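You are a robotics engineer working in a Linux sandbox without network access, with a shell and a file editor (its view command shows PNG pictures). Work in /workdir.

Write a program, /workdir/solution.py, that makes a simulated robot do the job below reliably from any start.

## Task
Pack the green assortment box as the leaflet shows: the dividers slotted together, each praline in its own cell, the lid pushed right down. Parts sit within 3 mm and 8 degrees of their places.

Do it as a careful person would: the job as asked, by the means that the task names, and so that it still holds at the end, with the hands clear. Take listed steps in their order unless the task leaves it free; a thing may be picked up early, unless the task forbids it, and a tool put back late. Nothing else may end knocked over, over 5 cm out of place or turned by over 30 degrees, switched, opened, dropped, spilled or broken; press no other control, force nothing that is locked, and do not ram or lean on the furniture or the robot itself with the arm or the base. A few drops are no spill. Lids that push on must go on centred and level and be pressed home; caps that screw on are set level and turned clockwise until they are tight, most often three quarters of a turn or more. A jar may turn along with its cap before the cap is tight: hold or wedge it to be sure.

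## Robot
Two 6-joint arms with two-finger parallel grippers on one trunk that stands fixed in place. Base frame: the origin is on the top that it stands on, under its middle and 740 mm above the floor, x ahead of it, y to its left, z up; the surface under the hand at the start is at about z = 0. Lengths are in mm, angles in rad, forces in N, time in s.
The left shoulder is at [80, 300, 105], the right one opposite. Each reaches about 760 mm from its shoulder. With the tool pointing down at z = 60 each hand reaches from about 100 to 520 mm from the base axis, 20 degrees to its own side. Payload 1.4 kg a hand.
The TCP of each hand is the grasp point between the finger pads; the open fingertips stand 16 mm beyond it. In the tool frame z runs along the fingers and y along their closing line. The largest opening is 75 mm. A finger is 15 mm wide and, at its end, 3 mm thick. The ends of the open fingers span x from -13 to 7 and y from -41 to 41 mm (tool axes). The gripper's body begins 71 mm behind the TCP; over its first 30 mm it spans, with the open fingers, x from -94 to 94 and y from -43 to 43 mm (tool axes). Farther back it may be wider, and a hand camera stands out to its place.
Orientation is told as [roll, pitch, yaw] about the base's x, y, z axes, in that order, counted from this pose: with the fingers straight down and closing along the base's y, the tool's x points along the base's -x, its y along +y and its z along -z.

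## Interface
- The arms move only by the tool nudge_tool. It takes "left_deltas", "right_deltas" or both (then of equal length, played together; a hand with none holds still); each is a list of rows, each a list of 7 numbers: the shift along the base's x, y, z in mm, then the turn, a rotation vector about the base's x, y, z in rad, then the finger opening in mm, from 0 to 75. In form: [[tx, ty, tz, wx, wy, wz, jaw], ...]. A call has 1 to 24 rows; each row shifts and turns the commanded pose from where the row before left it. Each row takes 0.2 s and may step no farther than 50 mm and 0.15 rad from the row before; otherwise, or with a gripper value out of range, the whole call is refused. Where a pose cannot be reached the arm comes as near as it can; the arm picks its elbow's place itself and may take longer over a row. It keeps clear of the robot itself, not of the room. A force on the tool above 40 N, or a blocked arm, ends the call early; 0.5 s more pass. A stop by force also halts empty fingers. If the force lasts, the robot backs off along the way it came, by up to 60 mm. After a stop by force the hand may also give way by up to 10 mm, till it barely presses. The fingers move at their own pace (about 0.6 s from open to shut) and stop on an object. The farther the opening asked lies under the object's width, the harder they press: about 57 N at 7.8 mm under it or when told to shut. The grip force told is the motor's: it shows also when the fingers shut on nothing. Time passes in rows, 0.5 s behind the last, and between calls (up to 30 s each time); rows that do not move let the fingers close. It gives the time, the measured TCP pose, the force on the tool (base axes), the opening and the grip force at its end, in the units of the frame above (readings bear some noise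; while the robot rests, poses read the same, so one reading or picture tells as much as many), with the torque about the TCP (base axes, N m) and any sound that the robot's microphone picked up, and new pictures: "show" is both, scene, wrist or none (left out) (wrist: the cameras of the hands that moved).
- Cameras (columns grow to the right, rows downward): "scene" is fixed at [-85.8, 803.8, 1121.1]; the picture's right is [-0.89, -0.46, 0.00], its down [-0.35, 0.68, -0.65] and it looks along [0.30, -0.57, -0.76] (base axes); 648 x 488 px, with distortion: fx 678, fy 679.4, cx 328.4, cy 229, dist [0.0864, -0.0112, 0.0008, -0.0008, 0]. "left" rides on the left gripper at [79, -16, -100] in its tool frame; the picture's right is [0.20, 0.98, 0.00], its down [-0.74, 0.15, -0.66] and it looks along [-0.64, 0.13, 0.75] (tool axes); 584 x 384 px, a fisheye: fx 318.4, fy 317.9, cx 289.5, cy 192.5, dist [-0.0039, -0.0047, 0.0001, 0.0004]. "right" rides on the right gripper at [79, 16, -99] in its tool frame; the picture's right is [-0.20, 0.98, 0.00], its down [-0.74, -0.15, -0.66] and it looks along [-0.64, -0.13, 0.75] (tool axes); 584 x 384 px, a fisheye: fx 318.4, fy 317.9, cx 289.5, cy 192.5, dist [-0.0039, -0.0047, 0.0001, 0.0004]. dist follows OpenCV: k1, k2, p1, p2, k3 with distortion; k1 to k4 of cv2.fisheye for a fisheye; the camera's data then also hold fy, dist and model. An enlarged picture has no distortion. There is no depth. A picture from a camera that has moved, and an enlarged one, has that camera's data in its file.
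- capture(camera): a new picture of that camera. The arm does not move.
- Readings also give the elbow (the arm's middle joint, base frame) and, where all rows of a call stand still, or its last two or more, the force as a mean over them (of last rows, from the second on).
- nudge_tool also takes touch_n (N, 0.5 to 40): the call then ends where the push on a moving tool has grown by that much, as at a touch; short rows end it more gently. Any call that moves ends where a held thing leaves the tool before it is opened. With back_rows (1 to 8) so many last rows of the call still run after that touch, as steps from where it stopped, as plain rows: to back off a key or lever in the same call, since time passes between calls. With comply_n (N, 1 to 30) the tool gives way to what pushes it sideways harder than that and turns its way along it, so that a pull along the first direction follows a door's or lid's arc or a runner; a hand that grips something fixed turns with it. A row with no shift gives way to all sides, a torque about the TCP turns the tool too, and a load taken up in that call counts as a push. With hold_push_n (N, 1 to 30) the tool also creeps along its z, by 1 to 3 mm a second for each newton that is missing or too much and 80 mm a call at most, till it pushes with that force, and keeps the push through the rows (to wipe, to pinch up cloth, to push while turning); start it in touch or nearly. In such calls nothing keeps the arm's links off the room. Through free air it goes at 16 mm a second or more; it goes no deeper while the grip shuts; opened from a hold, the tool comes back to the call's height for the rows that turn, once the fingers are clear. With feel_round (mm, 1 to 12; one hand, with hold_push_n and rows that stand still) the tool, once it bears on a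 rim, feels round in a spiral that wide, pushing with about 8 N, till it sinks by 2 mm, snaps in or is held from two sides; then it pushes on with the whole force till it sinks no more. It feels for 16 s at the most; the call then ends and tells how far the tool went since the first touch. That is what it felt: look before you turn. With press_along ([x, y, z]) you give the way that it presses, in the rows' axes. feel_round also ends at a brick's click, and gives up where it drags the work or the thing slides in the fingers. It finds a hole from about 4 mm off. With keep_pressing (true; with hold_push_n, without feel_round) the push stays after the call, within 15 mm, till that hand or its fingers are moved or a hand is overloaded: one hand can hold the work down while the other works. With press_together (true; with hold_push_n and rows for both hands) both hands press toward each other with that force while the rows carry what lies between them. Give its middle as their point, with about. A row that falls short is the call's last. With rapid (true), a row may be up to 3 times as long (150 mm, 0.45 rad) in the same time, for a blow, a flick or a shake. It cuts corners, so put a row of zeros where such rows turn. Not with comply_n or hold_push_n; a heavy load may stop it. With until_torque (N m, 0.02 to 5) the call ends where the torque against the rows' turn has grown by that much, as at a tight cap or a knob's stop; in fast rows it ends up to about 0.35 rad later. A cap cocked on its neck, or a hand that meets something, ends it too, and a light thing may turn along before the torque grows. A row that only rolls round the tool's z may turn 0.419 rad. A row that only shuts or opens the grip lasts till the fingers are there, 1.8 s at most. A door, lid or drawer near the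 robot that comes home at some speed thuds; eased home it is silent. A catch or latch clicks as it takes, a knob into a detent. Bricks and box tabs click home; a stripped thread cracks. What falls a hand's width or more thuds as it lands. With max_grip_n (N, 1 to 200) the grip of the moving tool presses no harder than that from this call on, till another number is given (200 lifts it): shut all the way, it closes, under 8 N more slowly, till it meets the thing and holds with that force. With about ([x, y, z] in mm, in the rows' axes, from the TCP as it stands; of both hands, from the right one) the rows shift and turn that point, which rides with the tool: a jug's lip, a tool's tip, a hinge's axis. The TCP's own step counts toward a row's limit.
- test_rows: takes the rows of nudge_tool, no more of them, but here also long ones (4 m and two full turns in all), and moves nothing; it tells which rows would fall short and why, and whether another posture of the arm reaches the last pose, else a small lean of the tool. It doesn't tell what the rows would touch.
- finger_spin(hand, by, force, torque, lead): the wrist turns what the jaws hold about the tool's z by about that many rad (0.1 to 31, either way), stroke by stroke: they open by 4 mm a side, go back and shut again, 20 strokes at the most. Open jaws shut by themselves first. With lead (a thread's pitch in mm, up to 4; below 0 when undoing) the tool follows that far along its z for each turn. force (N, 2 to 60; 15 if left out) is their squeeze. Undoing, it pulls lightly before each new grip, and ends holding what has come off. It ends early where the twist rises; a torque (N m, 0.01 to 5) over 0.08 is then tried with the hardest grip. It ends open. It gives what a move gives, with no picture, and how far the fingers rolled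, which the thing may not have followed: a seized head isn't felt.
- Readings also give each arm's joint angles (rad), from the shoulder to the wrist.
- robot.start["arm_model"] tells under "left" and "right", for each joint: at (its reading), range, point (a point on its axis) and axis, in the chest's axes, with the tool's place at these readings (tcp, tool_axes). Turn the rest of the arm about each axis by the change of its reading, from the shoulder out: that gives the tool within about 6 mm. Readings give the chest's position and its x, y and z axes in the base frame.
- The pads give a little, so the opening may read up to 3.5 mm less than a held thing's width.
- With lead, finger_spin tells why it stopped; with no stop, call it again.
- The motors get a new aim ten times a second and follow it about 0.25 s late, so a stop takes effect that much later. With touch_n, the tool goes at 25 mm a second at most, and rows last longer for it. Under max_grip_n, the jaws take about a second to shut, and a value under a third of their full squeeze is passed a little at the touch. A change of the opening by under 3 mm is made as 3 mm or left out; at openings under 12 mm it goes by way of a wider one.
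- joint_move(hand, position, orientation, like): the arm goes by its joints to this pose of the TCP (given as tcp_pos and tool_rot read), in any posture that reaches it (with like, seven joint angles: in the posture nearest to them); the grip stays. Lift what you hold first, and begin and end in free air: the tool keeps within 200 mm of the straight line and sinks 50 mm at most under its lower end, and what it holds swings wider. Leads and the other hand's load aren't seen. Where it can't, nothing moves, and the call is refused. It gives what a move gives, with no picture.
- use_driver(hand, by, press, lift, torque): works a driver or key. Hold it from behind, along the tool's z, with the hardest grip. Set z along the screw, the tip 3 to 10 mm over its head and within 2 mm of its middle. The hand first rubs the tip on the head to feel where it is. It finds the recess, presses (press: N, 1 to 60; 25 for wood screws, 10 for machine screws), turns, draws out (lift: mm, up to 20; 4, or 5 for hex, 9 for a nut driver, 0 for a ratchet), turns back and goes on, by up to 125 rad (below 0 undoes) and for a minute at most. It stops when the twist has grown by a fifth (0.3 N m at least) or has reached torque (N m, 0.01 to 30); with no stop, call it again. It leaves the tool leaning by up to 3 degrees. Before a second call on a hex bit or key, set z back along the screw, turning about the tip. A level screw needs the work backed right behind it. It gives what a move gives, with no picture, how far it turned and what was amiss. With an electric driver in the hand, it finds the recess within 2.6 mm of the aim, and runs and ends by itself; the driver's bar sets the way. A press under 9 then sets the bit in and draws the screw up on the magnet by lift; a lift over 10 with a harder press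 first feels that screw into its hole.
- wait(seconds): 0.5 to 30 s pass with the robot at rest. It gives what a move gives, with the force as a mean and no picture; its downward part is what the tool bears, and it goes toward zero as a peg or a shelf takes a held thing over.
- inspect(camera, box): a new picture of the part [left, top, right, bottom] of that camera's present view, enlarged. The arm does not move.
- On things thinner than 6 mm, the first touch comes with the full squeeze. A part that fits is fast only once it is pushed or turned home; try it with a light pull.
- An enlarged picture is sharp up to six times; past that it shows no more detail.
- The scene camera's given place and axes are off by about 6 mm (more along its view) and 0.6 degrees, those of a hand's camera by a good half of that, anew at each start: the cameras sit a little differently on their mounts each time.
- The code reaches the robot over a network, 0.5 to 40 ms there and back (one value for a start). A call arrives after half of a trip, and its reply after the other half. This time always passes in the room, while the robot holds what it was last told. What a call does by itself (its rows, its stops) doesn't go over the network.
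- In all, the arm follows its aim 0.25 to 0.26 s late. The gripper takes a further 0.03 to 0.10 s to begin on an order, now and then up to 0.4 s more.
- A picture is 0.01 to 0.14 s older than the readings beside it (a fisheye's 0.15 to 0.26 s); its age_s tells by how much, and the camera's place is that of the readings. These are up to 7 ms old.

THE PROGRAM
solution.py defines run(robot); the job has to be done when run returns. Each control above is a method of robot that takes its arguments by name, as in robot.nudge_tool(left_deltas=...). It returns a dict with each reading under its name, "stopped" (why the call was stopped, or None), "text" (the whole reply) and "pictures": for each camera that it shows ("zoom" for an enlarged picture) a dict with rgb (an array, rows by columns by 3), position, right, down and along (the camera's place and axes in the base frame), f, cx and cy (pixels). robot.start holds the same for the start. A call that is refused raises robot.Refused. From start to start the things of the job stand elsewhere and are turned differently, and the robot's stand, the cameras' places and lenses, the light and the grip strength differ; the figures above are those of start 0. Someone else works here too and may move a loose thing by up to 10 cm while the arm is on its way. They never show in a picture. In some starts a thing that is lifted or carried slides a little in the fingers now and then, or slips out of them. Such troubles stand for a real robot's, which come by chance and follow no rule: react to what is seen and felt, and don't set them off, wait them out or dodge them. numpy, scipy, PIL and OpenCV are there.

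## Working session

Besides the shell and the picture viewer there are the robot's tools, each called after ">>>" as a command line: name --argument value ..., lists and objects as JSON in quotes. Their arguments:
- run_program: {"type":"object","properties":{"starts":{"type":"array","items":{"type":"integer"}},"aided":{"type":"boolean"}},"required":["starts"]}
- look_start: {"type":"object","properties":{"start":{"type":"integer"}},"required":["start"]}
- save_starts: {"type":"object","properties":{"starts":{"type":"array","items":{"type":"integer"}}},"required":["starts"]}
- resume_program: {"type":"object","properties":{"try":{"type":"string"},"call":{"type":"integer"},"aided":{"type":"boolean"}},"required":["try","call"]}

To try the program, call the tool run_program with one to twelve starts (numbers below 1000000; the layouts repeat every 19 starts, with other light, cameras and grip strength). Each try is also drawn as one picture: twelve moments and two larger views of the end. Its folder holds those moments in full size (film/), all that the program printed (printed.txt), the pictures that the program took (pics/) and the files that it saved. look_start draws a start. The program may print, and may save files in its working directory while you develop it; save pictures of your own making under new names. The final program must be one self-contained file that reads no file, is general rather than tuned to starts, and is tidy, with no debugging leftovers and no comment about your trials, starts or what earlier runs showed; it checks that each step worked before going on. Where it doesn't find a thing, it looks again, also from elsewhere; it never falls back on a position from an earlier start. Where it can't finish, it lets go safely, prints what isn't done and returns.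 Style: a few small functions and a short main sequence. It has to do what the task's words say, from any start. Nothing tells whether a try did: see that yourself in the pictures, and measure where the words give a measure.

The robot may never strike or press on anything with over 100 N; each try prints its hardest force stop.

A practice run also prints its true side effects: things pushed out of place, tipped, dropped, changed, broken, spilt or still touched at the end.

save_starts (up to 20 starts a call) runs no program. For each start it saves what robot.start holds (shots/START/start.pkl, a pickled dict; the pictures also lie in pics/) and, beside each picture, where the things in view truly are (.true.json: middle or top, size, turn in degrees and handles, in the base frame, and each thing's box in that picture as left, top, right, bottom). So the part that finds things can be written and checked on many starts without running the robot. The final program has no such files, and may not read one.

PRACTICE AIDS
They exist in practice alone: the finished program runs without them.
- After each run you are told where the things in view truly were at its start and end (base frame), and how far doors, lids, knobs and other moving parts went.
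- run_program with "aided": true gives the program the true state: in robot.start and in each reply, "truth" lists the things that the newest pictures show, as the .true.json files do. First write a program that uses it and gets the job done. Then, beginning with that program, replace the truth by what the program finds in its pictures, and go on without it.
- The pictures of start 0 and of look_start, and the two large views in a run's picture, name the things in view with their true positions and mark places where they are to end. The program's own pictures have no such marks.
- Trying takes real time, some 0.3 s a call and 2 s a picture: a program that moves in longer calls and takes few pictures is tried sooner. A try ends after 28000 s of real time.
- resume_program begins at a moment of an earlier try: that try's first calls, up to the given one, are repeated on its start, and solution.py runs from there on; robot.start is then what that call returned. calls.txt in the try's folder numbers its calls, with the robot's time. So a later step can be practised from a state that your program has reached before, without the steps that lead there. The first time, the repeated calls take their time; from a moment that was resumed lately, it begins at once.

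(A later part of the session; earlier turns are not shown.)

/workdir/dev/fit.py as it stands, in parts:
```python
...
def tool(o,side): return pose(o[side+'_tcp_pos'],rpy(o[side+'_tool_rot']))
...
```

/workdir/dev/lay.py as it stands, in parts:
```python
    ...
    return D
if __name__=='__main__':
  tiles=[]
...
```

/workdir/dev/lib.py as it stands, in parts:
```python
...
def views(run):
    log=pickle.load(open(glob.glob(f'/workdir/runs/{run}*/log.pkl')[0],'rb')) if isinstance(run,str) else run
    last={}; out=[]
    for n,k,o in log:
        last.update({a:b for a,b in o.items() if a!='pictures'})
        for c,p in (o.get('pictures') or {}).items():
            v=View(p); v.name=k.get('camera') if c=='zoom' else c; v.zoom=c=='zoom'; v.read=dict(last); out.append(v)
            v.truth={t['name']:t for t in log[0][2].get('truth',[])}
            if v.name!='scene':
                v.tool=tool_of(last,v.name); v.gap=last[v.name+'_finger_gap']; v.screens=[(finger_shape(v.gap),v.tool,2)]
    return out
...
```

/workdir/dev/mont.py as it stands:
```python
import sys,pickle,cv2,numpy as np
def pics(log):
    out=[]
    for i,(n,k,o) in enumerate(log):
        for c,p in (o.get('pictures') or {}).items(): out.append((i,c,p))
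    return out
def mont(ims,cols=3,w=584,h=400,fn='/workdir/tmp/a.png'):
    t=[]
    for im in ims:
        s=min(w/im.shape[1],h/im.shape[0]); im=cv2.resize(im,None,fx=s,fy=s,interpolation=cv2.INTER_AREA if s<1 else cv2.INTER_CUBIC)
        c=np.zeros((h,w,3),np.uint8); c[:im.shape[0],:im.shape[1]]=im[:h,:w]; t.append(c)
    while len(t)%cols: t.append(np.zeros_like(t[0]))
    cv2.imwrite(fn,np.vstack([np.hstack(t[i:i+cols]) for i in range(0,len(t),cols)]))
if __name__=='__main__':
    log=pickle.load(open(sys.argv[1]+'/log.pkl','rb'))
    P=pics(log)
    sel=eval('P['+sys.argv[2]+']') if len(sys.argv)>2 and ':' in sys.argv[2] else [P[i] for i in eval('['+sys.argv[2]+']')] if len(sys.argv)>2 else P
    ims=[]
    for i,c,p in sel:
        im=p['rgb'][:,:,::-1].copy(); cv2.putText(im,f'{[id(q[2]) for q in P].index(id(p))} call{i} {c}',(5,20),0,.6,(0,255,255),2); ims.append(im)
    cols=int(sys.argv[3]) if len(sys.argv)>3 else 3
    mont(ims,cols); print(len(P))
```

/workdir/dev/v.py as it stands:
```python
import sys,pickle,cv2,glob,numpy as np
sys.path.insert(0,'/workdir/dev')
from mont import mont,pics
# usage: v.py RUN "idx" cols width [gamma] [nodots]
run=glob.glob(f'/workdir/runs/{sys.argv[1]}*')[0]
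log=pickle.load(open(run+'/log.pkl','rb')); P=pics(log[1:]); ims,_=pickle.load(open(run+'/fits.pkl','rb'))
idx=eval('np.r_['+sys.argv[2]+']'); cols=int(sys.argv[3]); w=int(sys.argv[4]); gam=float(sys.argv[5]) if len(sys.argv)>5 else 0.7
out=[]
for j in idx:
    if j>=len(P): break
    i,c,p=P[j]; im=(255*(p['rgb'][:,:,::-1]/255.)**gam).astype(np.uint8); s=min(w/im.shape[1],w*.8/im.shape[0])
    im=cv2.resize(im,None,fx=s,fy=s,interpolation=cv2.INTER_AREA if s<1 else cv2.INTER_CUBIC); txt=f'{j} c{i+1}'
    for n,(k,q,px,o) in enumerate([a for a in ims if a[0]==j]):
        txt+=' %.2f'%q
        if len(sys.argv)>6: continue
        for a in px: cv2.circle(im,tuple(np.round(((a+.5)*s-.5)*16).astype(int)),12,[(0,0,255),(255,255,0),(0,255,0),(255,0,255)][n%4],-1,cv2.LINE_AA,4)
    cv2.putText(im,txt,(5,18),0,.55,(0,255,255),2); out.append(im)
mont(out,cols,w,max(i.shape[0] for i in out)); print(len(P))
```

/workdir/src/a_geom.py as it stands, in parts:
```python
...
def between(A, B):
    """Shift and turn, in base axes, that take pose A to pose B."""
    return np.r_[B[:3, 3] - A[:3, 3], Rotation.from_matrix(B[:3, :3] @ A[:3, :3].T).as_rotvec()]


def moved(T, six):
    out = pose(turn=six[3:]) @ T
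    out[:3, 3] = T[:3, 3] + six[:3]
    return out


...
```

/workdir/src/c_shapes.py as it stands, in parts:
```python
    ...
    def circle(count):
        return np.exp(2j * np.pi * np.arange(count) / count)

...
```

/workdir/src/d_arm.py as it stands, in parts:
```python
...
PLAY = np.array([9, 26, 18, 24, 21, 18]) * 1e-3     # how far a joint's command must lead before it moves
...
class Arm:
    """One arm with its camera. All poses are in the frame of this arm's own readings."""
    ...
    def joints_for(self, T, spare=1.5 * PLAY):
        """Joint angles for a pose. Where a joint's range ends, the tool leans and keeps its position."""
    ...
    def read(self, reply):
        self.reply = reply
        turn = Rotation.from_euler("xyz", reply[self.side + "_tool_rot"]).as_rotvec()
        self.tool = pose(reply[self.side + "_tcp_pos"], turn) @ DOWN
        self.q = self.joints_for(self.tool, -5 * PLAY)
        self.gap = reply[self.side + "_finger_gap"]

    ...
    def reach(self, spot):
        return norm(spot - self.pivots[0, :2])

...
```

```bash
cd /workdir; grep -v "fit 692" runs/015_start3/printed.txt | cut -c1-150 | head -75; echo; grep -v "fit " runs/015_start2/printed.txt | cut -c1-150 | grep -v colour | head -80
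```

```text
[2] fit 400 [0] q 0.92 (0.87 0.97) tries 2 d [-0.1  1.  -1.3 -0.3  0.3  0. ] at [400. 292. 117.]
[4] fit 400 [1] q 0.94 (0.92 0.97) tries 2 d [-1.1  3.8 -0.5 -0.2  0.1  0.1] at [ 402. -288.  124.]
[14] STEP long divider
[20] fit 248 [7] q 0.71 (0.63 0.80) tries 2 d [ 0.4 -1.  -1.   1.7  0.6 -1.9] at [277. 235.   4.]
[22] fit 248 [8] q 0.77 (0.66 0.88) tries 2 d [ 2.8 -3.5 -1.3  0.9 -0.4 -0.1] at [280. 239.   3.]
[28] fit 248 [9] q 0.77 (0.64 0.90) tries 2 d [ 0.5 -1.3 -0.1  0.1  0.1  0.1] at [281. 239.   2.]
[44] gripped long divider gap 1.5 F 24.2 held err [ 0.5  0.2  0.4 -0.1  0.1  0.2]
[49] fit 248 [10, 11] q 0.65 (0.55 0.76) tries 2 d [ 0.1 -0.3  0.3 -0.1  0.2 -0.2] at [ 2.  3. 50.]
[49] in box [ 1.5  2.8 45.9 -1.2  0.2 -1.1] held [ 0.6  0.1 23.9 -0.2 -0.3  0. ] F [-0.4, 0.8, 0.9] gap 1.5
[64] fit 248 [12, 13] q 0.70 (0.66 0.74) tries 2 d [-0.   0.1  0.1  0.1  0.3 -0.1] at [ 2.  2. 22.]
[64] in box [ 1.6  1.9 17.8  0.2 -0.  -0.2] held [ 0.6  0.  23.7 -0.  -0.6  0.1] F [-0.7, 0.1, -1.0] gap 1.5
[69] fit 248 [14, 15] q 0.68 (0.64 0.72) tries 2 d [-0.  0.  0.  0.  0. -0.] at [-0. -0. 25.]
[69] in box [-0.3 -0.3 20.4  0.1  0.1  0.1] held [ 0.6 -0.  23.7  0.  -0.6  0.1] F [-1.6, 0.6, 0.1] gap 1.5
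[77] down 16 -0.71
[79] down 12 -1.32
[81] down 8 -0.02
[83] fit 248 [16, 17] q 0.63 (0.62 0.64) tries 2 d [ 0.2  0.   0.1  0.1 -0.6  0. ] at [-1. -0. 12.]
[83] in box [-0.5 -0.   8.1  0.1 -0.7 -0.2] held [ 0.7 -0.  23.7  0.1  0.   0.1] F [1.4, -2.7, 1.2] gap 1.5
[84] down 4 0.04
[86] down 1 0.14
[89] fit 248 [18, 19] q 0.66 (0.66 0.67) tries 2 d [ 0.  -0.   0.   0.1  0.1  0. ] at [0. 0. 5.]
[89] in box [ 0.2  0.3  0.3  0.  -0.2 -0.1] held [ 0.7 -0.  23.7  0.2 -0.   0. ] F [-1.6, 2.6, 0.3] gap 1.5
[95] fit 248 [20, 21] q 0.66 (0.65 0.68) tries 2 d [ 0.3  0.3 -0.1  0.1  0.1 -0. ] at [0. 0. 4.]
[95] FINAL long divider [ 0.3  0.3 -0.1  0.1  0.1 -0. ] held [ 0.7 -0.  23.7  0.2 -0.   0. ] F [1.2, -1.5, -0.1] gap 74.8
[95] STEP short divider
[98] fit 152 [23] q 0.85 (0.86 0.84) tries 2 d [ 0.7 -0.  -0.7  2.8  0.6 -1.7] at [240. 226.   4.]
[100] fit 152 [24] q 0.87 (0.86 0.88) tries 2 d [-0.5 -1.7 -2.1 -0.4 -0.4 -0.4] at [241. 226.   2.]
[110] fit 152 [25] q 0.83 (0.76 0.90) tries 2 d [ 1.  -2.4 -0.7 -0.2  0.3  0.3] at [243. 228.   1.]
[118] gripped short divider gap 1.5 F 24.4 held err [ 0.   0.   0.4  0.  -0.  -0. ]
[123] fit 152 [26, 27] q 0.63 (0.58 0.68) tries 2 d [ 1.6 -0.1  2.  -0.  -0.3  0.2] at [-13.  -0.  45.]
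[123] in box [-0.4 -6.4 41.  -1.  -0.7 -0.2] held [-16.4   0.   22.    0.    0.3  -0.1] F [2.1, -2.0, 1.5] gap 1.5
[138] fit 152 [28, 29] q 0.74 (0.67 0.81) tries 2 d [-0.1  0.  -0.1  0.2 -0.1  0. ] at [-20.   2.  25.]
[138] in box [ 1.5  1.3 20.4  0.5  0.   0.1] held [-16.4   0.   22.2   0.3   0.4  -0.1] F [-1.5, 0.9, -0.5] gap 1.5
[150] fit 152 [30, 31] q 0.75 (0.67 0.83) tries 2 d [-0.1 -0.  -0.   0.1 -0.2  0. ] at [-18.  -0.  22.]
[150] in box [-0.  -0.7 17.7 -0.1 -0.2 -0.1] held [-16.6   0.   22.2   0.3   0.6  -0.2] F [-0.4, 0.3, -0.7] gap 1.5
[162] fit 152 [32, 33] q 0.72 (0.63 0.80) tries 2 d [ 1.5 -0.   0.4 -0.4 -0.3  0.3] at [-15.   3.  21.]
[162] in box [ 2.5 -3.6 17.2 -1.2 -0.6  0.3] held [-15.1   0.1  21.8  -0.1   0.9  -0.5] F [5.0, -4.8, 0.4] gap 1.5
[183] fit 152 [34, 35] q 0.75 (0.68 0.83) tries 2 d [-1.4  0.  -0.4  0.3  0.3 -0.3] at [-18.  -2.  23.]
[183] in box [-2.3 -0.6 19.   0.2  0.2 -0.2] held [-16.5   0.1  22.2   0.2   0.6  -0.2] F [1.6, -2.2, 1.3] gap 1.5
[190] fit 152 [36, 37] q 0.74 (0.68 0.80) tries 2 d [-0.   0.   0.   0.2  0.1  0. ] at [-19.  -0.  25.]
[190] in box [-0.4 -0.  20.8  0.2  0.1  0.1] held [-16.5   0.   22.2   0.3   0.5  -0.2] F [3.4, -3.4, 1.7] gap 1.5
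[200] down 16 -0.52
[209] down 12 -1.13
[211] down 8 0.07
[213] fit 152 [38, 39] q 0.79 (0.68 0.91) tries 2 d [ 0.1 -0.  -0.1 -0.4 -0.  -0. ] at [-18.   0.  12.]
[213] in box [ 0.3 -0.8  8.1 -0.5 -0.1  0.2] held [-16.4   0.1  22.2  -0.1   0.6  -0.2] F [1.4, -2.2, 1.1] gap 1.5
[216] down 4 -0.36
[218] down 1 0.23
[221] fit 152 [40, 41] q 0.74 (0.70 0.78) tries 2 d [-0.1 -0.1  0.1 -0.1  0.1  0.1] at [-18.  -0.   4.]
[221] in box [-0.1 -1.1  0.1 -0.2  0.1  0.3] held [-16.5   0.2  22.2  -0.1   0.4  -0.2] F [0.1, 0.8, 0.9] gap 1.5
[227] fit 152 [42, 43] q 0.62 (0.67 0.56) tries 2 d [-0.5 -1.   0.  -0.1  0.1  0.1] at [-18.  -0.   4.]
[227] FINAL short divider [-0.5 -1.   0.  -0.1  0.1  0.1] held [-16.5   0.2  22.2  -0.1   0.4  -0.2] F [-1.1, 0.9, -1.6] gap 75.0
[227] STEP short divider
[231] fit 152 [45] q 0.75 (0.79 0.70) tries 2 d [ 0.3 -0.7 -0.7  2.2 -0.5 -1.6] at [201. 218.   4.]
[233] fit 152 [46] q 0.86 (0.86 0.86) tries 2 d [-2.3 -1.  -2.1  0.3  0.4 -0.3] at [203. 216.   2.]
[239] fit 152 [47] q 0.83 (0.79 0.87) tries 2 d [ 0.2 -1.5 -0.2 -0.   0.3 -0.1] at [204. 217.   2.]
[252] gripped short divider gap 1.5 F 24.3 held err [ 0.   0.1  0.   0.  -0.1  0.1]
[257] fit 152 [48, 49] q 0.72 (0.66 0.78) tries 2 d [ 1.2 -0.3  1.6  0.2 -0.2  0.2] at [26.  3. 45.]
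[257] in box [ 2.5 -6.7 40.6 -0.9 -0.7 -0.3] held [-16.8   0.2  22.8   0.2   0.2  -0.2] F [-1.4, 0.9, -0.9] gap 1.5
[272] fit 152 [50, 51] q 0.70 (0.66 0.74) tries 2 d [ 0.1  0.1  0.   0.1 -0.1 -0.1] at [19.  2. 24.]
[272] in box [ 1.9  0.5 19.5  0.1 -0.2 -0.2] held [-16.6   0.1  22.8   0.3   0.3  -0.2] F [0.1, -1.3, 1.0] gap 1.5
[277] fit 152 [52, 53] q 0.69 (0.65 0.73) tries 2 d [ 0.1  0.   0.   0.  -0.  -0. ] at [19.  1. 24.]
[277] in box [ 0.9  0.2 19.9  0.  -0.1 -0.1] held [-16.6   0.   22.8   0.3   0.4  -0.1] F [-0.7, 1.4, -0.1] gap 1.5
[283] fit 152 [54, 55] q 0.69 (0.64 0.74) tries 2 d [-0.  -0.   0.  -0.1 -0.   0. ] at [19. -0. 24.]
[283] in box [-0.3 -0.2 19.8 -0.1 -0.   0.1] held [-16.6   0.1  22.8   0.3   0.4  -0.1] F [0.4, 0.2, 0.6] gap 1.5
[286] down 16 0.72
[296] down 12 2.01
[299] down 8 0.31
[301] fit 152 [56, 57] q 0.39 (0.38 0.40) tries 2 d [-0.   0.1 -1.3 -0.7  0.5 -0.2] at [18. -1. 11.]
[301] in box [-0.8  0.8  7.1 -0.3  0.5 -0.6] held [-16.6  -0.1  24.1  -0.4  -0.1   0.1] F [0.4, -1.4, 2.0] gap 1.5
[311] down 4 1.11
[321] down 1 2.41
[324] fit 152 [58, 59] q 0.32 (0.32 0.33) tries 10 d [-0.4 -0.1 -0.1 -0.5  1.2  0.1] at [18. -0.  7.]
[324] in box None held [-16.6  -0.1  24.1  -0.4  -0.1   0.1] F [1.9, -1.8, 5.1] gap 1.5
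Traceback (most recent call last):

[46] gripped box gap 2.6 F 14.5 held err [-0.1  0.4 -0.3  0.1  0.   0.1]
[61] STEP long divider
[64] TEXT right hand out of reach, approached as far as the arm can: row 5 (row 5: the arm would meet the robot's body; short by 10.0 mm and 0.052 rad
[87] gripped long divider gap 1.5 F 23.9 held err [-0.1  0.4 -0.2  0.2 -0.1 -0.2]
[92] in box [ 6.2  2.7 44.   0.2  0.9 -0.6] held [-0.2  0.1 26.3 -0.1 -0.6  0.1] F [-2.1, 4.3, -1.3] gap 1.1
[103] in box [ 0.5  0.5 18.5  0.1  0.1  0.1] held [-0.2  0.1 26.4  0.  -0.8  0.1] F [0.0, 0.1, 0.6] gap 1.1
[113] down 16 -1.42
[115] down 12 0.07
[117] down 8 0.16
[119] in box [ 0.5  0.1  8.2  0.1 -0.2 -0.1] held [-0.1  0.  26.4  0.  -0.7  0.1] F [-0.8, 0.5, -1.3] gap 1.1
[120] down 4 1.11
[121] down 1 1.81
[124] in box [ 0.6  0.4  0.   0.3 -0.   0.1] held [ 0.  -0.  26.4  0.3 -0.7  0. ] F [0.8, -1.5, 1.2] gap 1.1
[130] FINAL long divider [ 0.5  0.4 -0.1  0.6  0.   0.1] held [ 0.  -0.  26.4  0.3 -0.7  0. ] F [0.0, 0.4, -0.8] gap 75.1
[130] STEP short divider
[155] gripped short divider gap 1.5 F 24.0 held err [ 0.1  0.2 -1.1 -0.1  0.   0. ]
[161] in box [ 1.7 -5.1 44.2 -0.3 -1.  -0.4] held [-16.1   0.   21.8   0.1   0.2  -0. ] F [-0.3, -0.3, 0.4] gap 1.5
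[178] in box [ 2.3 -2.  18.5 -0.4 -0.6  0.1] held [-15.5   0.   21.7   0.1   0.7  -0.2] F [1.7, -3.9, 1.2] gap 1.5
[190] in box [-1.2 -2.6 17.8 -0.5  0.3 -0.1] held [-15.9  -0.   21.9   0.1   0.4  -0.1] F [1.7, -2.6, 0.1] gap 1.5
[194] in box [-0.1 -0.3 20.2  0.2 -0.3  0.2] held [-16.2   0.1  22.    0.3   0.6  -0.1] F [3.8, -3.3, 0.5] gap 1.5
[204] down 16 -0.98
[207] down 12 -1.49
[209] down 8 -1.29
[211] in box [ 0.7 -1.5  7.1 -0.2  0.3 -0.4] held [-16.1  -0.1  21.9   0.2   0.4   0. ] F [-0.6, 1.4, 0.2] gap 1.5
[212] down 4 1.33
[214] down 1 0.33
[217] in box [-0.4 -0.2  0.1 -0.1  0.   0.1] held [-16.5  -0.1  21.9   0.1   0.4   0.1] F [0.7, -0.2, 2.0] gap 1.5
[223] FINAL short divider [-0.5 -0.3  0.  -0.2  0.1  0.1] held [-16.5  -0.1  21.9   0.1   0.4   0.1] F [1.6, -3.5, 0.0] gap 75.1
[223] STEP short divider
[255] gripped short divider gap 1.5 F 23.8 held err [ 0.3  0.2 -0.2 -0.  -0.1 -0.2]
[261] in box [ 2.1 -3.7 40.5 -0.1 -0.3  0.1] held [-16.8   0.3  23.3   0.1   0.1  -0.3] F [-0.4, 1.4, -0.7] gap 1.5
[271] in box [ 3.9  0.1 16.1  0.2 -2.5 -0.5] held [-15.8  -0.   27.3   0.4   2.7   0. ] F [0.0, 0.0, -0.8] gap 1.1
[283] in box [-0.8 -3.3 17.5 -0.8 -0.3  0.5] held [-15.6   0.   27.4   0.2   2.9  -0.1] F [1.4, -1.7, -0.2] gap 1.1
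[295] in box [ 0.4 -1.5 19.2 -0.2 -0.  -0.1] held [-15.7   0.   27.4   0.3   3.   -0.1] F [1.9, -2.6, 1.5] gap 1.1
[307] in box [ 0.4 -0.8 19.1  0.   0.1  0. ] held [-15.7   0.1  27.4   0.3   2.9  -0.1] F [-0.1, 0.5, 0.4] gap 1.1
[315] down 16 -0.6
[319] down 12 0.19
[320] down 8 1.69
[322] in box [ 0.4 -0.8  9.6 -0.2  0.2 -0. ] held [-15.8   0.   27.4   0.2   2.8  -0. ] F [0.4, 0.4, -0.8] gap 1.1
[324] down 4 0.46
[325] down 1 -1.04
[328] in box [ 0.7 -0.7  0.1  0.1  0.2 -0.2] held [-15.4  -0.2  27.1   0.5   2.6   0.2] F [0.2, -1.7, 1.9] gap 1.1
[334] FINAL short divider [ 0.5 -0.9 -0.1 -0.1 -0.3 -0. ] held [-15.4  -0.2  27.1   0.5   2.6   0.2] F [0.1, 0.9, -1.7] gap 75.1
[334] STEP raspberry praline
[400] gripped raspberry praline gap 17.0 F 0.0 held err [  1.1  -4.7 -19.8   1.   -1.   -0.9]
[465] gripped raspberry praline gap 18.9 F 0.0 held err [ 1.7 -3.6 -6.7  1.  -0.6 -0.7]
[470] in box None held [-1.7 -3.6 38.2 -1.  -0.6  0.7] F [0.6, 0.1, 0.3] gap 0.0
Traceback (most recent call last):
  File "solution.py", line 905, in run
    try: _run(r)
         ~~~~^^^
  File "solution.py", line 866, in run
    put_in(arm, helper, box)
    ~~~~~~^^^^^^^^^^^^^^^^^^
  File "solution.py", line 806, in put_in
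    T = measure()
  File "solution.py", line 795, in measure
    raise Trouble("lost")
<run_path>.Trouble: lost
```

```bash
cd /workdir && python3 dev/v.py 015_start3 "54,55,56,57,58,59" 3 640 0.7 n; cp tmp/a.png tmp/b.png; python3 dev/v.py 015_start2 "70:80" 5 380
```

```text
60
80
```

View /workdir/tmp/b.png

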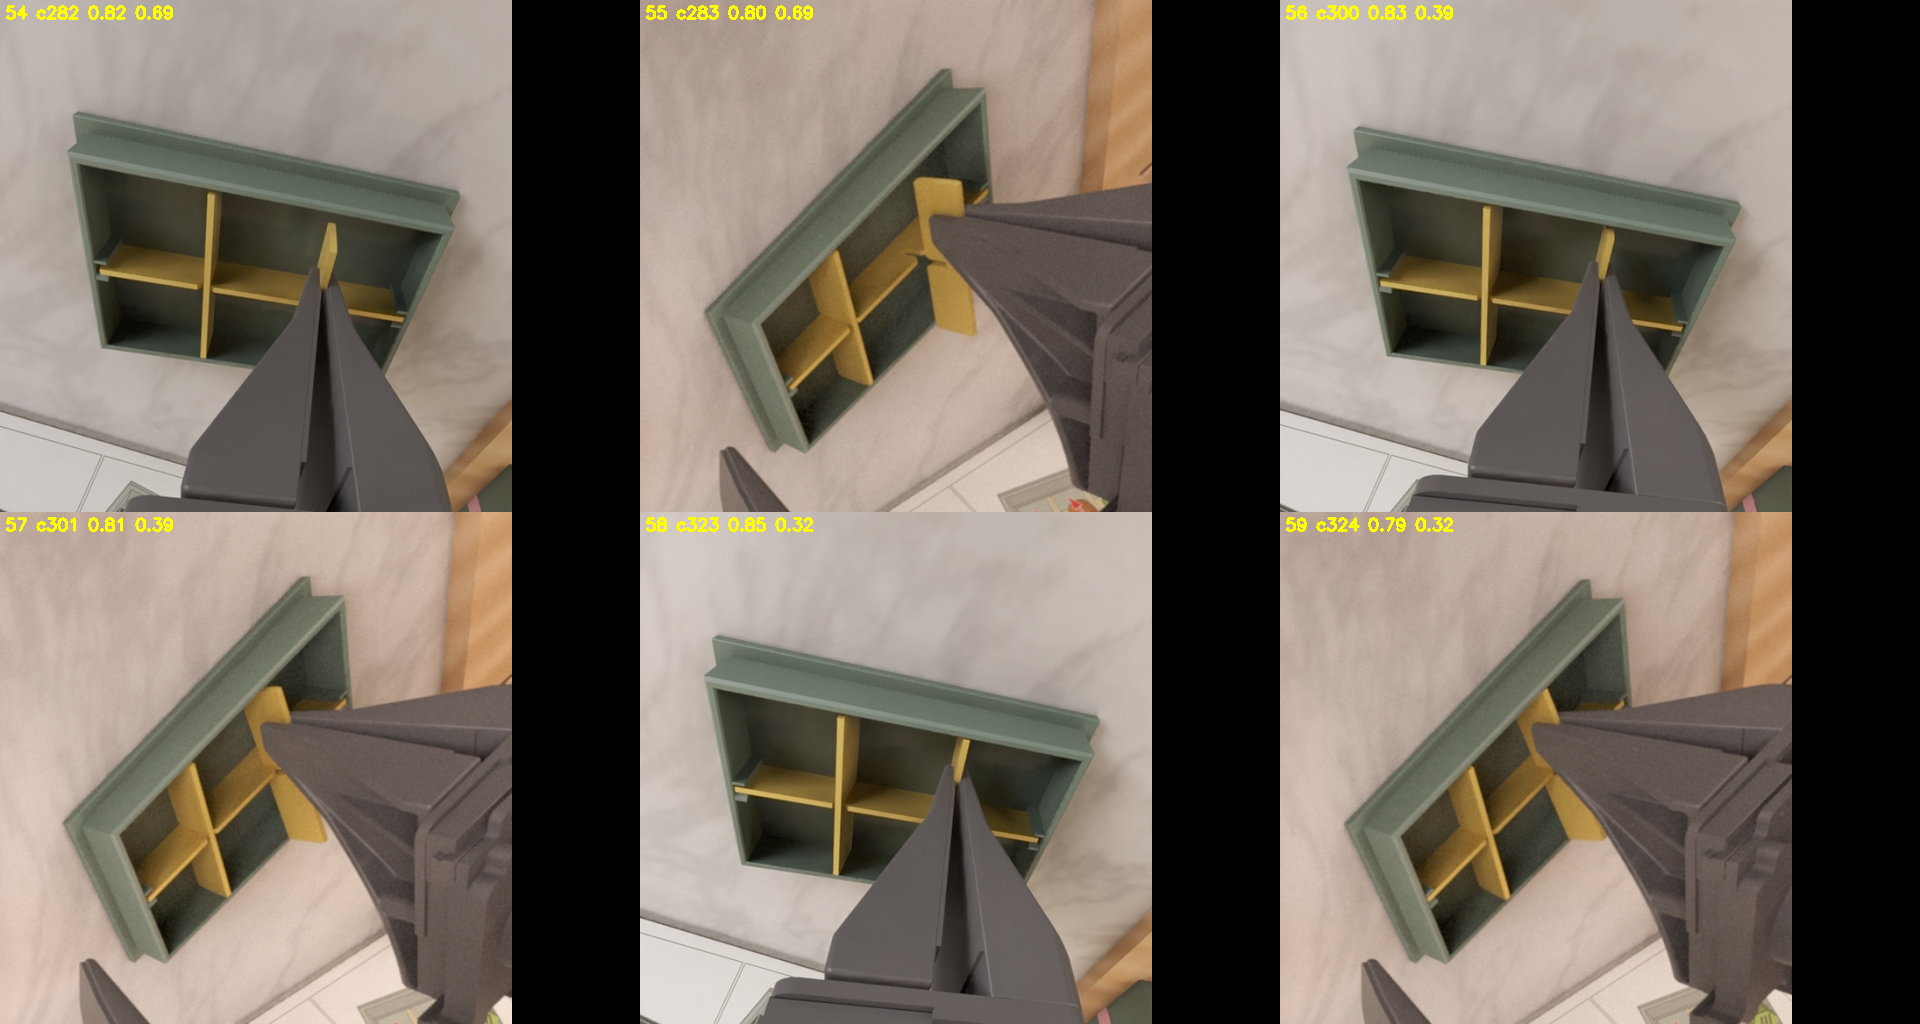

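View /workdir/tmp/a.png

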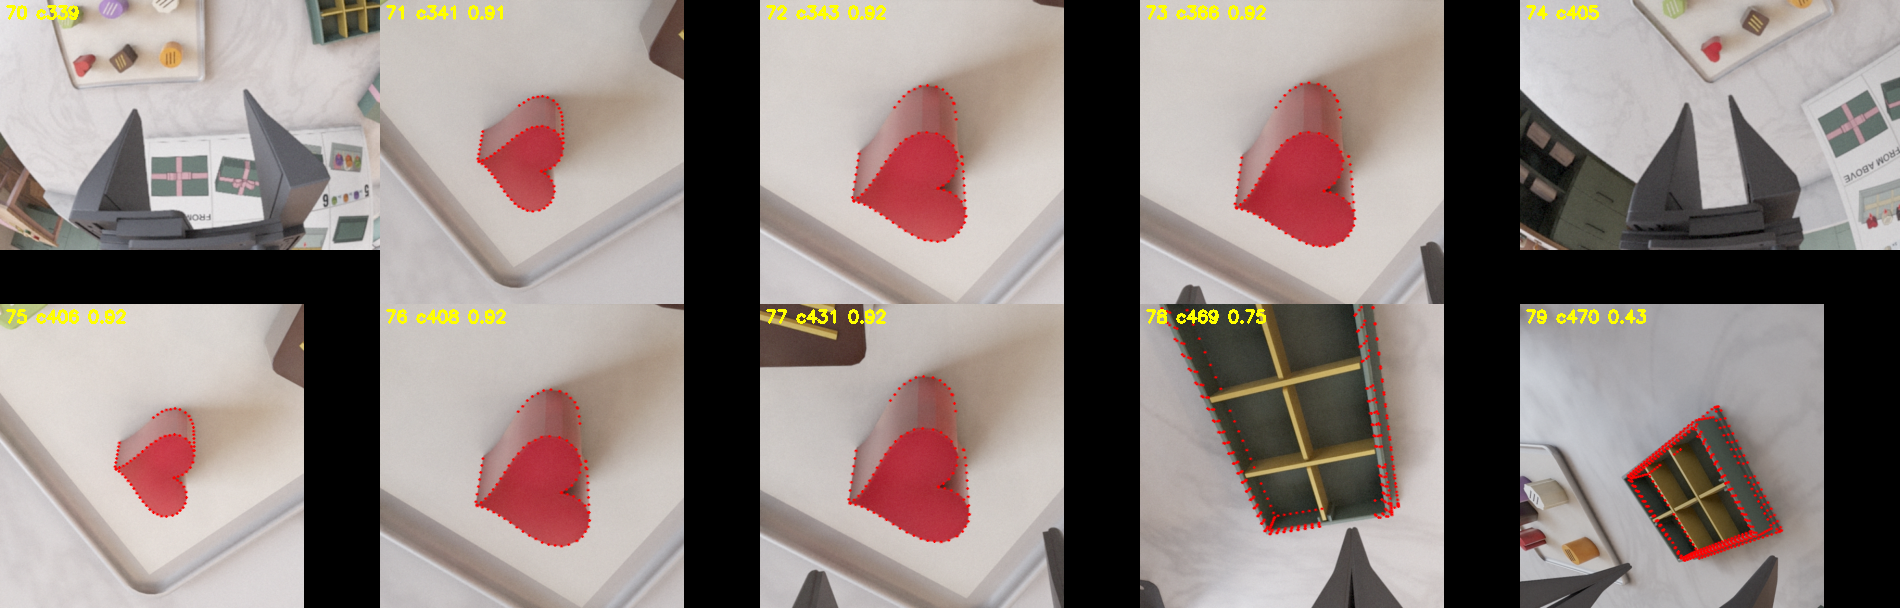

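```bash
cd /workdir && cat > dev/taps.py <<'E'
exec(open('/workdir/dev/lib.py').read())
log=pickle.load(open(glob.glob(f'/workdir/runs/{sys.argv[1]}*/log.pkl')[0],'rb')); side=sys.argv[2]; a,b=int(sys.argv[3]),int(sys.argv[4])
class R: start=log[0][2]
A=Arm(R,side); aim=A.tool
for i,(n,k,o) in enumerate(log):
    q0=A.q; T0=A.tool; cmds=[]
    if n=='joint_move' and k['hand']==side: aim=A.tool; A.read(o)
    if n=='nudge_tool' and side+'_deltas' in k:
        for r in k[side+'_deltas']: aim=moved(aim,np.array(r[:6])); cmds.append(aim)
        A.read(o)
        if a<=i<=b:
            c=np.array([A.joints_for(T,-5*PLAY)-q0 for T in cmds]); pk=c[abs(c).argmax(0),range(6)]
            print(i,'n%d'%len(cmds),'tap',(pk*1e3).round().astype(int),'dq',((A.q-q0)*1e3).round(1),'d',between(T0,A.tool)[:3].round(1),'F',o[side+'_contact_force'])
    elif a<=i<=b: print(i,n)
E
python3 dev/taps.py 015_start3 left 124 165; python3 -c "
import pickle; L=pickle.load(open('/workdir/runs/015_start2/log.pkl','rb')); print(L[64][2]['stopped'], L[64][2]['text'][:900], list(L[64][2]))"
```

```text
124 n4 tap [ 18  24  40 -71  24  31] dq [ 12.4  -0.1  31.2 -44.6   2.   19.1] d [-2.  -4.8 -8.2] F [0.2, -0.4, -0.4]
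125 n2 tap [-18  31 -43 -53   0   0] dq [ -3.1   0.7  -1.2 -12.1  -0.3  -0.6] d [ 3.  -1.8 -0.2] F [2.2, -4.5, 0.7]
126 n4 tap [  6  34  51 -63  21 -10] dq [  1.4   3.7  44.4 -38.2  -0.6  -1.1] d [ -2.8   2.4 -12.2] F [-0.6, -0.5, 1.8]
127 n2 tap [ 22  37 -49 -45  43   0] dq [ 0.9 -0.7 -4.5 -6.6  3.1  2.5] d [ 2.  -2.2  1. ] F [-0.8, 1.1, -0.7]
128 n2 tap [  0  42 -42  43  36 -29] dq [ 0.5  1.8 -9.8 10.5 -0.1 -8.6] d [-0.2  0.1  1.8] F [-0.3, -0.3, 0.3]
129 n2 tap [-12  42  27 -49  38  35] dq [-0.   1.4  3.7 -7.4  0.2  3.1] d [ 0.5 -0.6 -1.5] F [1.6, -1.7, 0.2]
130 n2 tap [-13  42  22   0  38   0] dq [ 2.3  0.7  3.4  1.3 -0.1  0.1] d [-1.6  0.5 -1. ] F [0.1, -0.4, -0.2]
131 n2 tap [-20  43 -35 -36  40   0] dq [-0.9  0.1  0.2 -1.3 -0.4  1.2] d [ 0.4 -0.1 -0.1] F [1.3, -0.9, 0.6]
132 n2 tap [-19  45 -36   0  42   0] dq [-5.2 -1.6  1.9 -2.7  3.4 -0.1] d [ 2.2  1.3 -0.1] F [2.5, -3.2, 1.0]
133 n2 tap [ 27  50 -41  39 -36   0] dq [ 3.1  1.8 -2.   3.4 -3.1 -0. ] d [-1.6 -0.7  0. ] F [-0.4, 0.0, 0.2]
134 n2 tap [  0  49 -38   0  39   0] dq [ 1.2  3.9 -1.9 -0.1  0.7 -0.8] d [-0.1 -0.4 -1. ] F [1.0, -0.8, 0.2]
135 n2 tap [-15 -36   0   0   0   0] dq [-3.1 -0.8  0.6  0.6 -0.9 -1.2] d [0.7 0.8 0.2] F [-2.2, 1.3, -0.2]
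136 n2 tap [ 23   0 -35 -36  40  32] dq [ 2.5 -0.4 -2.  -3.9  5.1  5.8] d [ 0.9 -1.4  0.3] F [-1.5, 0.9, -0.5]
137 inspect
138 inspect
139 n2 tap [-19  54 -47  52  39 -30] dq [-1.2 12.6 -9.9  8.5  2.1 -6.6] d [ 0.6  0.7 -2.2] F [1.5, -1.7, 0.0]
140 n2 tap [-18 -42  19  37   0   0] dq [-3.   0.1  1.9 -0.1  0.7 -0. ] d [ 0.7  1.1 -0.5] F [0.4, -0.3, 0.0]
141 n2 tap [ 20 -46 -32  39   0   0] dq [ 1.3 -1.3  1.1 -1.7 -0.7  0.4] d [-0.4 -0.5  0.2] F [1.7, -1.7, -0.2]
142 n2 tap [-12 -46 -35  45   0   0] dq [ 2.4 -2.4  2.1  0.3 -0.   0.4] d [-1.1 -0.1  0.4] F [2.8, -3.0, 2.0]
143 n2 tap [-19 -43 -41  47   0   0] dq [-2.2 -4.7  6.5  1.7 -0.8 -0.3] d [-0.7  1.9  0.3] F [3.6, -4.3, 1.4]
144 n2 tap [-14  44 -51  46  37   0] dq [ 0.6 -1.5  2.3 -1.5  1.9  0.7] d [-0.1  0.2 -0.1] F [3.6, -4.3, 0.8]
145 n2 tap [-17  49 -55  51   0   0] dq [-0.4  0.8 -0.8  0.7 -1.9 -0.5] d [-0.1 -0.1  0. ] F [2.7, -3.2, 1.7]
146 n2 tap [-17  50 -54  51  36   0] dq [-1.6  1.6 -2.   1.6  2.6  0.4] d [ 0.9  0.5 -0.2] F [-0.5, -0.5, 0.3]
147 n2 tap [ 18  48 -50  48 -33   0] dq [-1.5  5.2 -5.9  3.3 -1.1 -1.6] d [ 0.7 -0.2 -0.4] F [0.5, -1.1, 0.3]
148 n2 tap [ 23 -43 -41 -35   0   0] dq [ 0.2 -0.6 -0.  -4.7  0.1 -0.6] d [ 0.7 -0.9  0.1] F [-0.4, 0.3, -0.7]
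149 inspect
150 inspect
151 n2 tap [ 22 -43 -44  53  35  28] dq [ 0.1 -0.9  0.6 -0.4  1.9  0.1] d [0.2 0.2 0.1] F [1.3, -1.3, 0.4]
152 n2 tap [ 23 -42 -45  56   0  30] dq [-0.9  0.1 -2.   7.9 -2.1  1.8] d [-0.8  0.9  0.7] F [-0.3, -1.4, -0.8]
153 n2 tap [ 27 -43 -42 -32  35   0] dq [-0.  -6.2  3.3 -3.4 -0.2 -1.8] d [ 0.1 -0.1  1.4] F [1.5, -3.7, 0.4]
154 n2 tap [ 28  50 -47  45  37  30] dq [ 2.3  1.  -1.5  1.6  2.5  2.3] d [-0.4 -0.3 -0.1] F [3.0, -3.5, 0.9]
155 n2 tap [  0  51 -45   0   0   0] dq [-0.5 -0.2  1.1 -1.8 -0.3 -0.5] d [ 0.2  0.  -0.2] F [0.3, -1.9, 1.0]
156 n2 tap [  0  54 -47  45   0   0] dq [-0.5  1.3 -1.5  1.9 -1.5 -1.6] d [-0.1  0.1  0. ] F [2.3, -2.8, 0.8]
157 n2 tap [ 24  53 -45   0  35  29] dq [ 2.6  2.6  1.3 -1.2  0.9  3.5] d [-0.8 -0.4 -1.3] F [1.3, -2.8, 0.8]
158 n2 tap [-18   0 -47  43   0   0] dq [-2.2  0.7 -1.   0.4  0.  -1.2] d [0.8 0.4 0. ] F [3.9, -4.4, 1.0]
159 n2 tap [ 22   0 -45   0   0   0] dq [ 0.5 -0.1  6.   0.4  0.2  0.2] d [-1.3  1.3 -1.3] F [3.7, -4.7, 2.0]
160 n2 tap [  0   0 -55   0   0   0] dq [-1.3  0.8  0.9  0.9 -1.1 -1.4] d [-0.1  0.6 -0.4] F [5.0, -4.8, 0.4]
161 inspect
162 inspect
163 n4 tap [ -7 -37 -41  36  19 -23] dq [ -0.2 -11.8   1.2   2.9   1.7  -9.9] d [-0.1  0.9  3.9] F [-2.4, 1.7, -2.0]
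164 n2 tap [-18   0 -70  63   0   0] dq [-1.2 -1.1 -8.1  5.5 -1.4 -0.1] d [ 0.9 -0.7  2.4] F [3.8, -4.8, 0.8]
165 n2 tap [  0   0 -62  57   0   0] dq [ 0.1 -0.8 -4.4  5.2  0.  -0.9] d [0.  0.  1.4] F [1.8, -1.6, 1.2]
None time: 94.2
left_tcp_pos: [269.2, 270.6, 134.6]
left_tool_rot: [0.0, 0.007, 0.004]
left_contact_force: [-0.3, 0.2, 0.2]
left_wrist_torque: [0.01, 0.01, 0.08]
left_finger_gap: 75.1
left_grasp_force: 0.1
left_joint angles: [0.115, -0.059, 0.0, 1.847, 1.361, 1.571, 0.119]
left_elbow: [64.1, 299.0, 369.1]
right_tcp_pos: [175.3, -255.3, 118.5]
right_tool_rot: [0.44, 0.019, 0.066]
right_contact_force: [3.4, 1.2, 1.5]
right_wrist_torque: [-0.1, -0.04, -0.07]
right_finger_gap: 75.1
right_grasp_force: 0.0
right_joint angles: [-0.136, -0.37, 0.0, 2.218, 1.405, 1.145, -0.222]
right_elbow: [-15.0, -290.1, 351.0]
right hand out of reach, approached as far as the arm can: row 5 (row 5: the arm would meet the robot's body; short by 10.0 mm and 0.052 rad)
right joints allow a turn about the tool's z of: [1.571, -1.92]
chest position: [-0.1, -0.1, 105.0]
chest axes: [[1.0, 0.0, 0.0], [0.0, 1.0, 0.0], [0.0 ['stopped', 'text', 'time', 'left_tcp_pos', 'left_tool_rot', 'left_contact_force', 'left_wrist_torque', 'left_finger_gap', 'left_grasp_force', 'left_joint angles', 'left_elbow', 'right_tcp_pos', 'right_tool_rot', 'right_contact_force', 'right_wrist_torque', 'right_finger_gap', 'right_grasp_force', 'right_joint angles', 'right_elbow', 'right hand out of reach, approached as far as the arm can', "right joints allow a turn about the tool's z of", 'chest position', 'chest axes', 'truth', 'pictures']
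```

```bash
cd /workdir && cat dev/plot.py | head -22 && cat > dev/taps2.py <<'E'
exec(open('/workdir/dev/lib.py').read())
def taps(run,side):
    log=pickle.load(open(glob.glob(f'/workdir/runs/{run}*/log.pkl')[0],'rb'))
    class R: start=log[0][2]
    A=Arm(R,side); aim=A.tool; out=[]; ja=np.array(log[0][2][side+'_joint angles'])[[0,1,3,4,5,6]]
    for i,(n,k,o) in enumerate(log):
        q0=A.q; j0=ja; cmds=[]
        if n=='joint_move' and k['hand']==side: aim=A.tool; A.read(o)
        if n=='nudge_tool' and side+'_deltas' in k:
            for r in k[side+'_deltas']: aim=moved(aim,np.array(r[:6])); cmds.append(aim)
            A.read(o); ja=np.array(o[side+'_joint angles'])[[0,1,3,4,5,6]]
            if len(cmds)==2: out.append(np.r_[A.joints_for(cmds[0],-5*PLAY)-q0,A.q-q0,A.reach(A.tool[:2,3])/1e3,i/1e3,ja-j0]*1e3)
    return np.array(out)
if __name__=='__main__':
  rows=[]
  for spec in sys.argv[1:]:
    D=taps(*spec.split(':')); tiles=[]
    for j in range(6):
        im=np.full((260,310,3),255,np.uint8); P=lambda x,y:(int(155+x*1.9),int(130-y*6))
        for x in range(-80,81,20): cv2.line(im,P(x,-20),P(x,20),(220,220,220) if x else (0,0,0))
        for y in range(-20,21,5): cv2.line(im,P(-80,y),P(80,y),(220,220,220) if y else (0,0,0))
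        for d in D: cv2.circle(im,P(d[j],d[6+j]),2,(0,0,255) if d[12]>310 else (255,0,0),-1)
        cv2.putText(im,f'{spec} j{j+1}',(5,15),0,.45,(0,0,0)); tiles.append(im)
    rows.append(np.hstack(tiles))
  cv2.imwrite('/workdir/tmp/a.png',np.vstack(rows))
E
python3 dev/taps2.py 014:left 015_start3:left 015_start2:left
```

```text
import cv2,numpy as np
COL=[(0,0,220),(0,150,0),(220,0,0),(0,160,220),(200,0,200),(160,160,0),(0,0,0)]
def plot(series,w=600,h=300,title=''):
    im=np.full((h,w,3),255,np.uint8)
    series=[(np.arange(len(s)),s) if not isinstance(s,tuple) else s for s in series]
    X=np.concatenate([s[0] for s in series]); Y=np.concatenate([s[1] for s in series])
    x0,x1,y0,y1=X.min(),X.max()+1e-9,Y.min(),Y.max()+1e-9
    f=lambda x,y:np.stack([45+(np.array(x)-x0)/(x1-x0)*(w-55),h-20-(np.array(y)-y0)/(y1-y0)*(h-40)],-1).round().astype(np.int32)
    def ticks(a,b):
        s=10**np.floor(np.log10((b-a)/2.5)); s*= 5 if (b-a)/s>18 else 2 if (b-a)/s>9 else 1
        return np.arange(np.ceil(a/s),b/s)*s
    for t in ticks(y0,y1): p=f(x0,t); cv2.line(im,(45,p[1]),(w,p[1]),(220,220,220)); cv2.putText(im,f'{t:.4g}',(0,p[1]+4),0,.4,(0,0,0))
    for t in ticks(x0,x1): p=f(t,y0); cv2.line(im,(p[0],0),(p[0],h-20),(220,220,220)); cv2.putText(im,f'{t:.4g}',(p[0]-10,h-5),0,.4,(0,0,0))
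    for i,(x,y) in enumerate(series):
        P=f(x,y); cv2.polylines(im,[P],False,COL[i%7],1,cv2.LINE_AA)
        if len(P)<150:
            for p in P: cv2.circle(im,tuple(p),2,COL[i%7],-1)
    cv2.putText(im,title,(50,14),0,.5,(0,0,0))
    return im
def grid(ims,cols,fn='/workdir/tmp/a.png'):
    while len(ims)%cols: ims.append(np.zeros_like(ims[0]))
    cv2.imwrite(fn,np.vstack([np.hstack(ims[i:i+cols]) for i in range(0,len(ims),cols)]))
```

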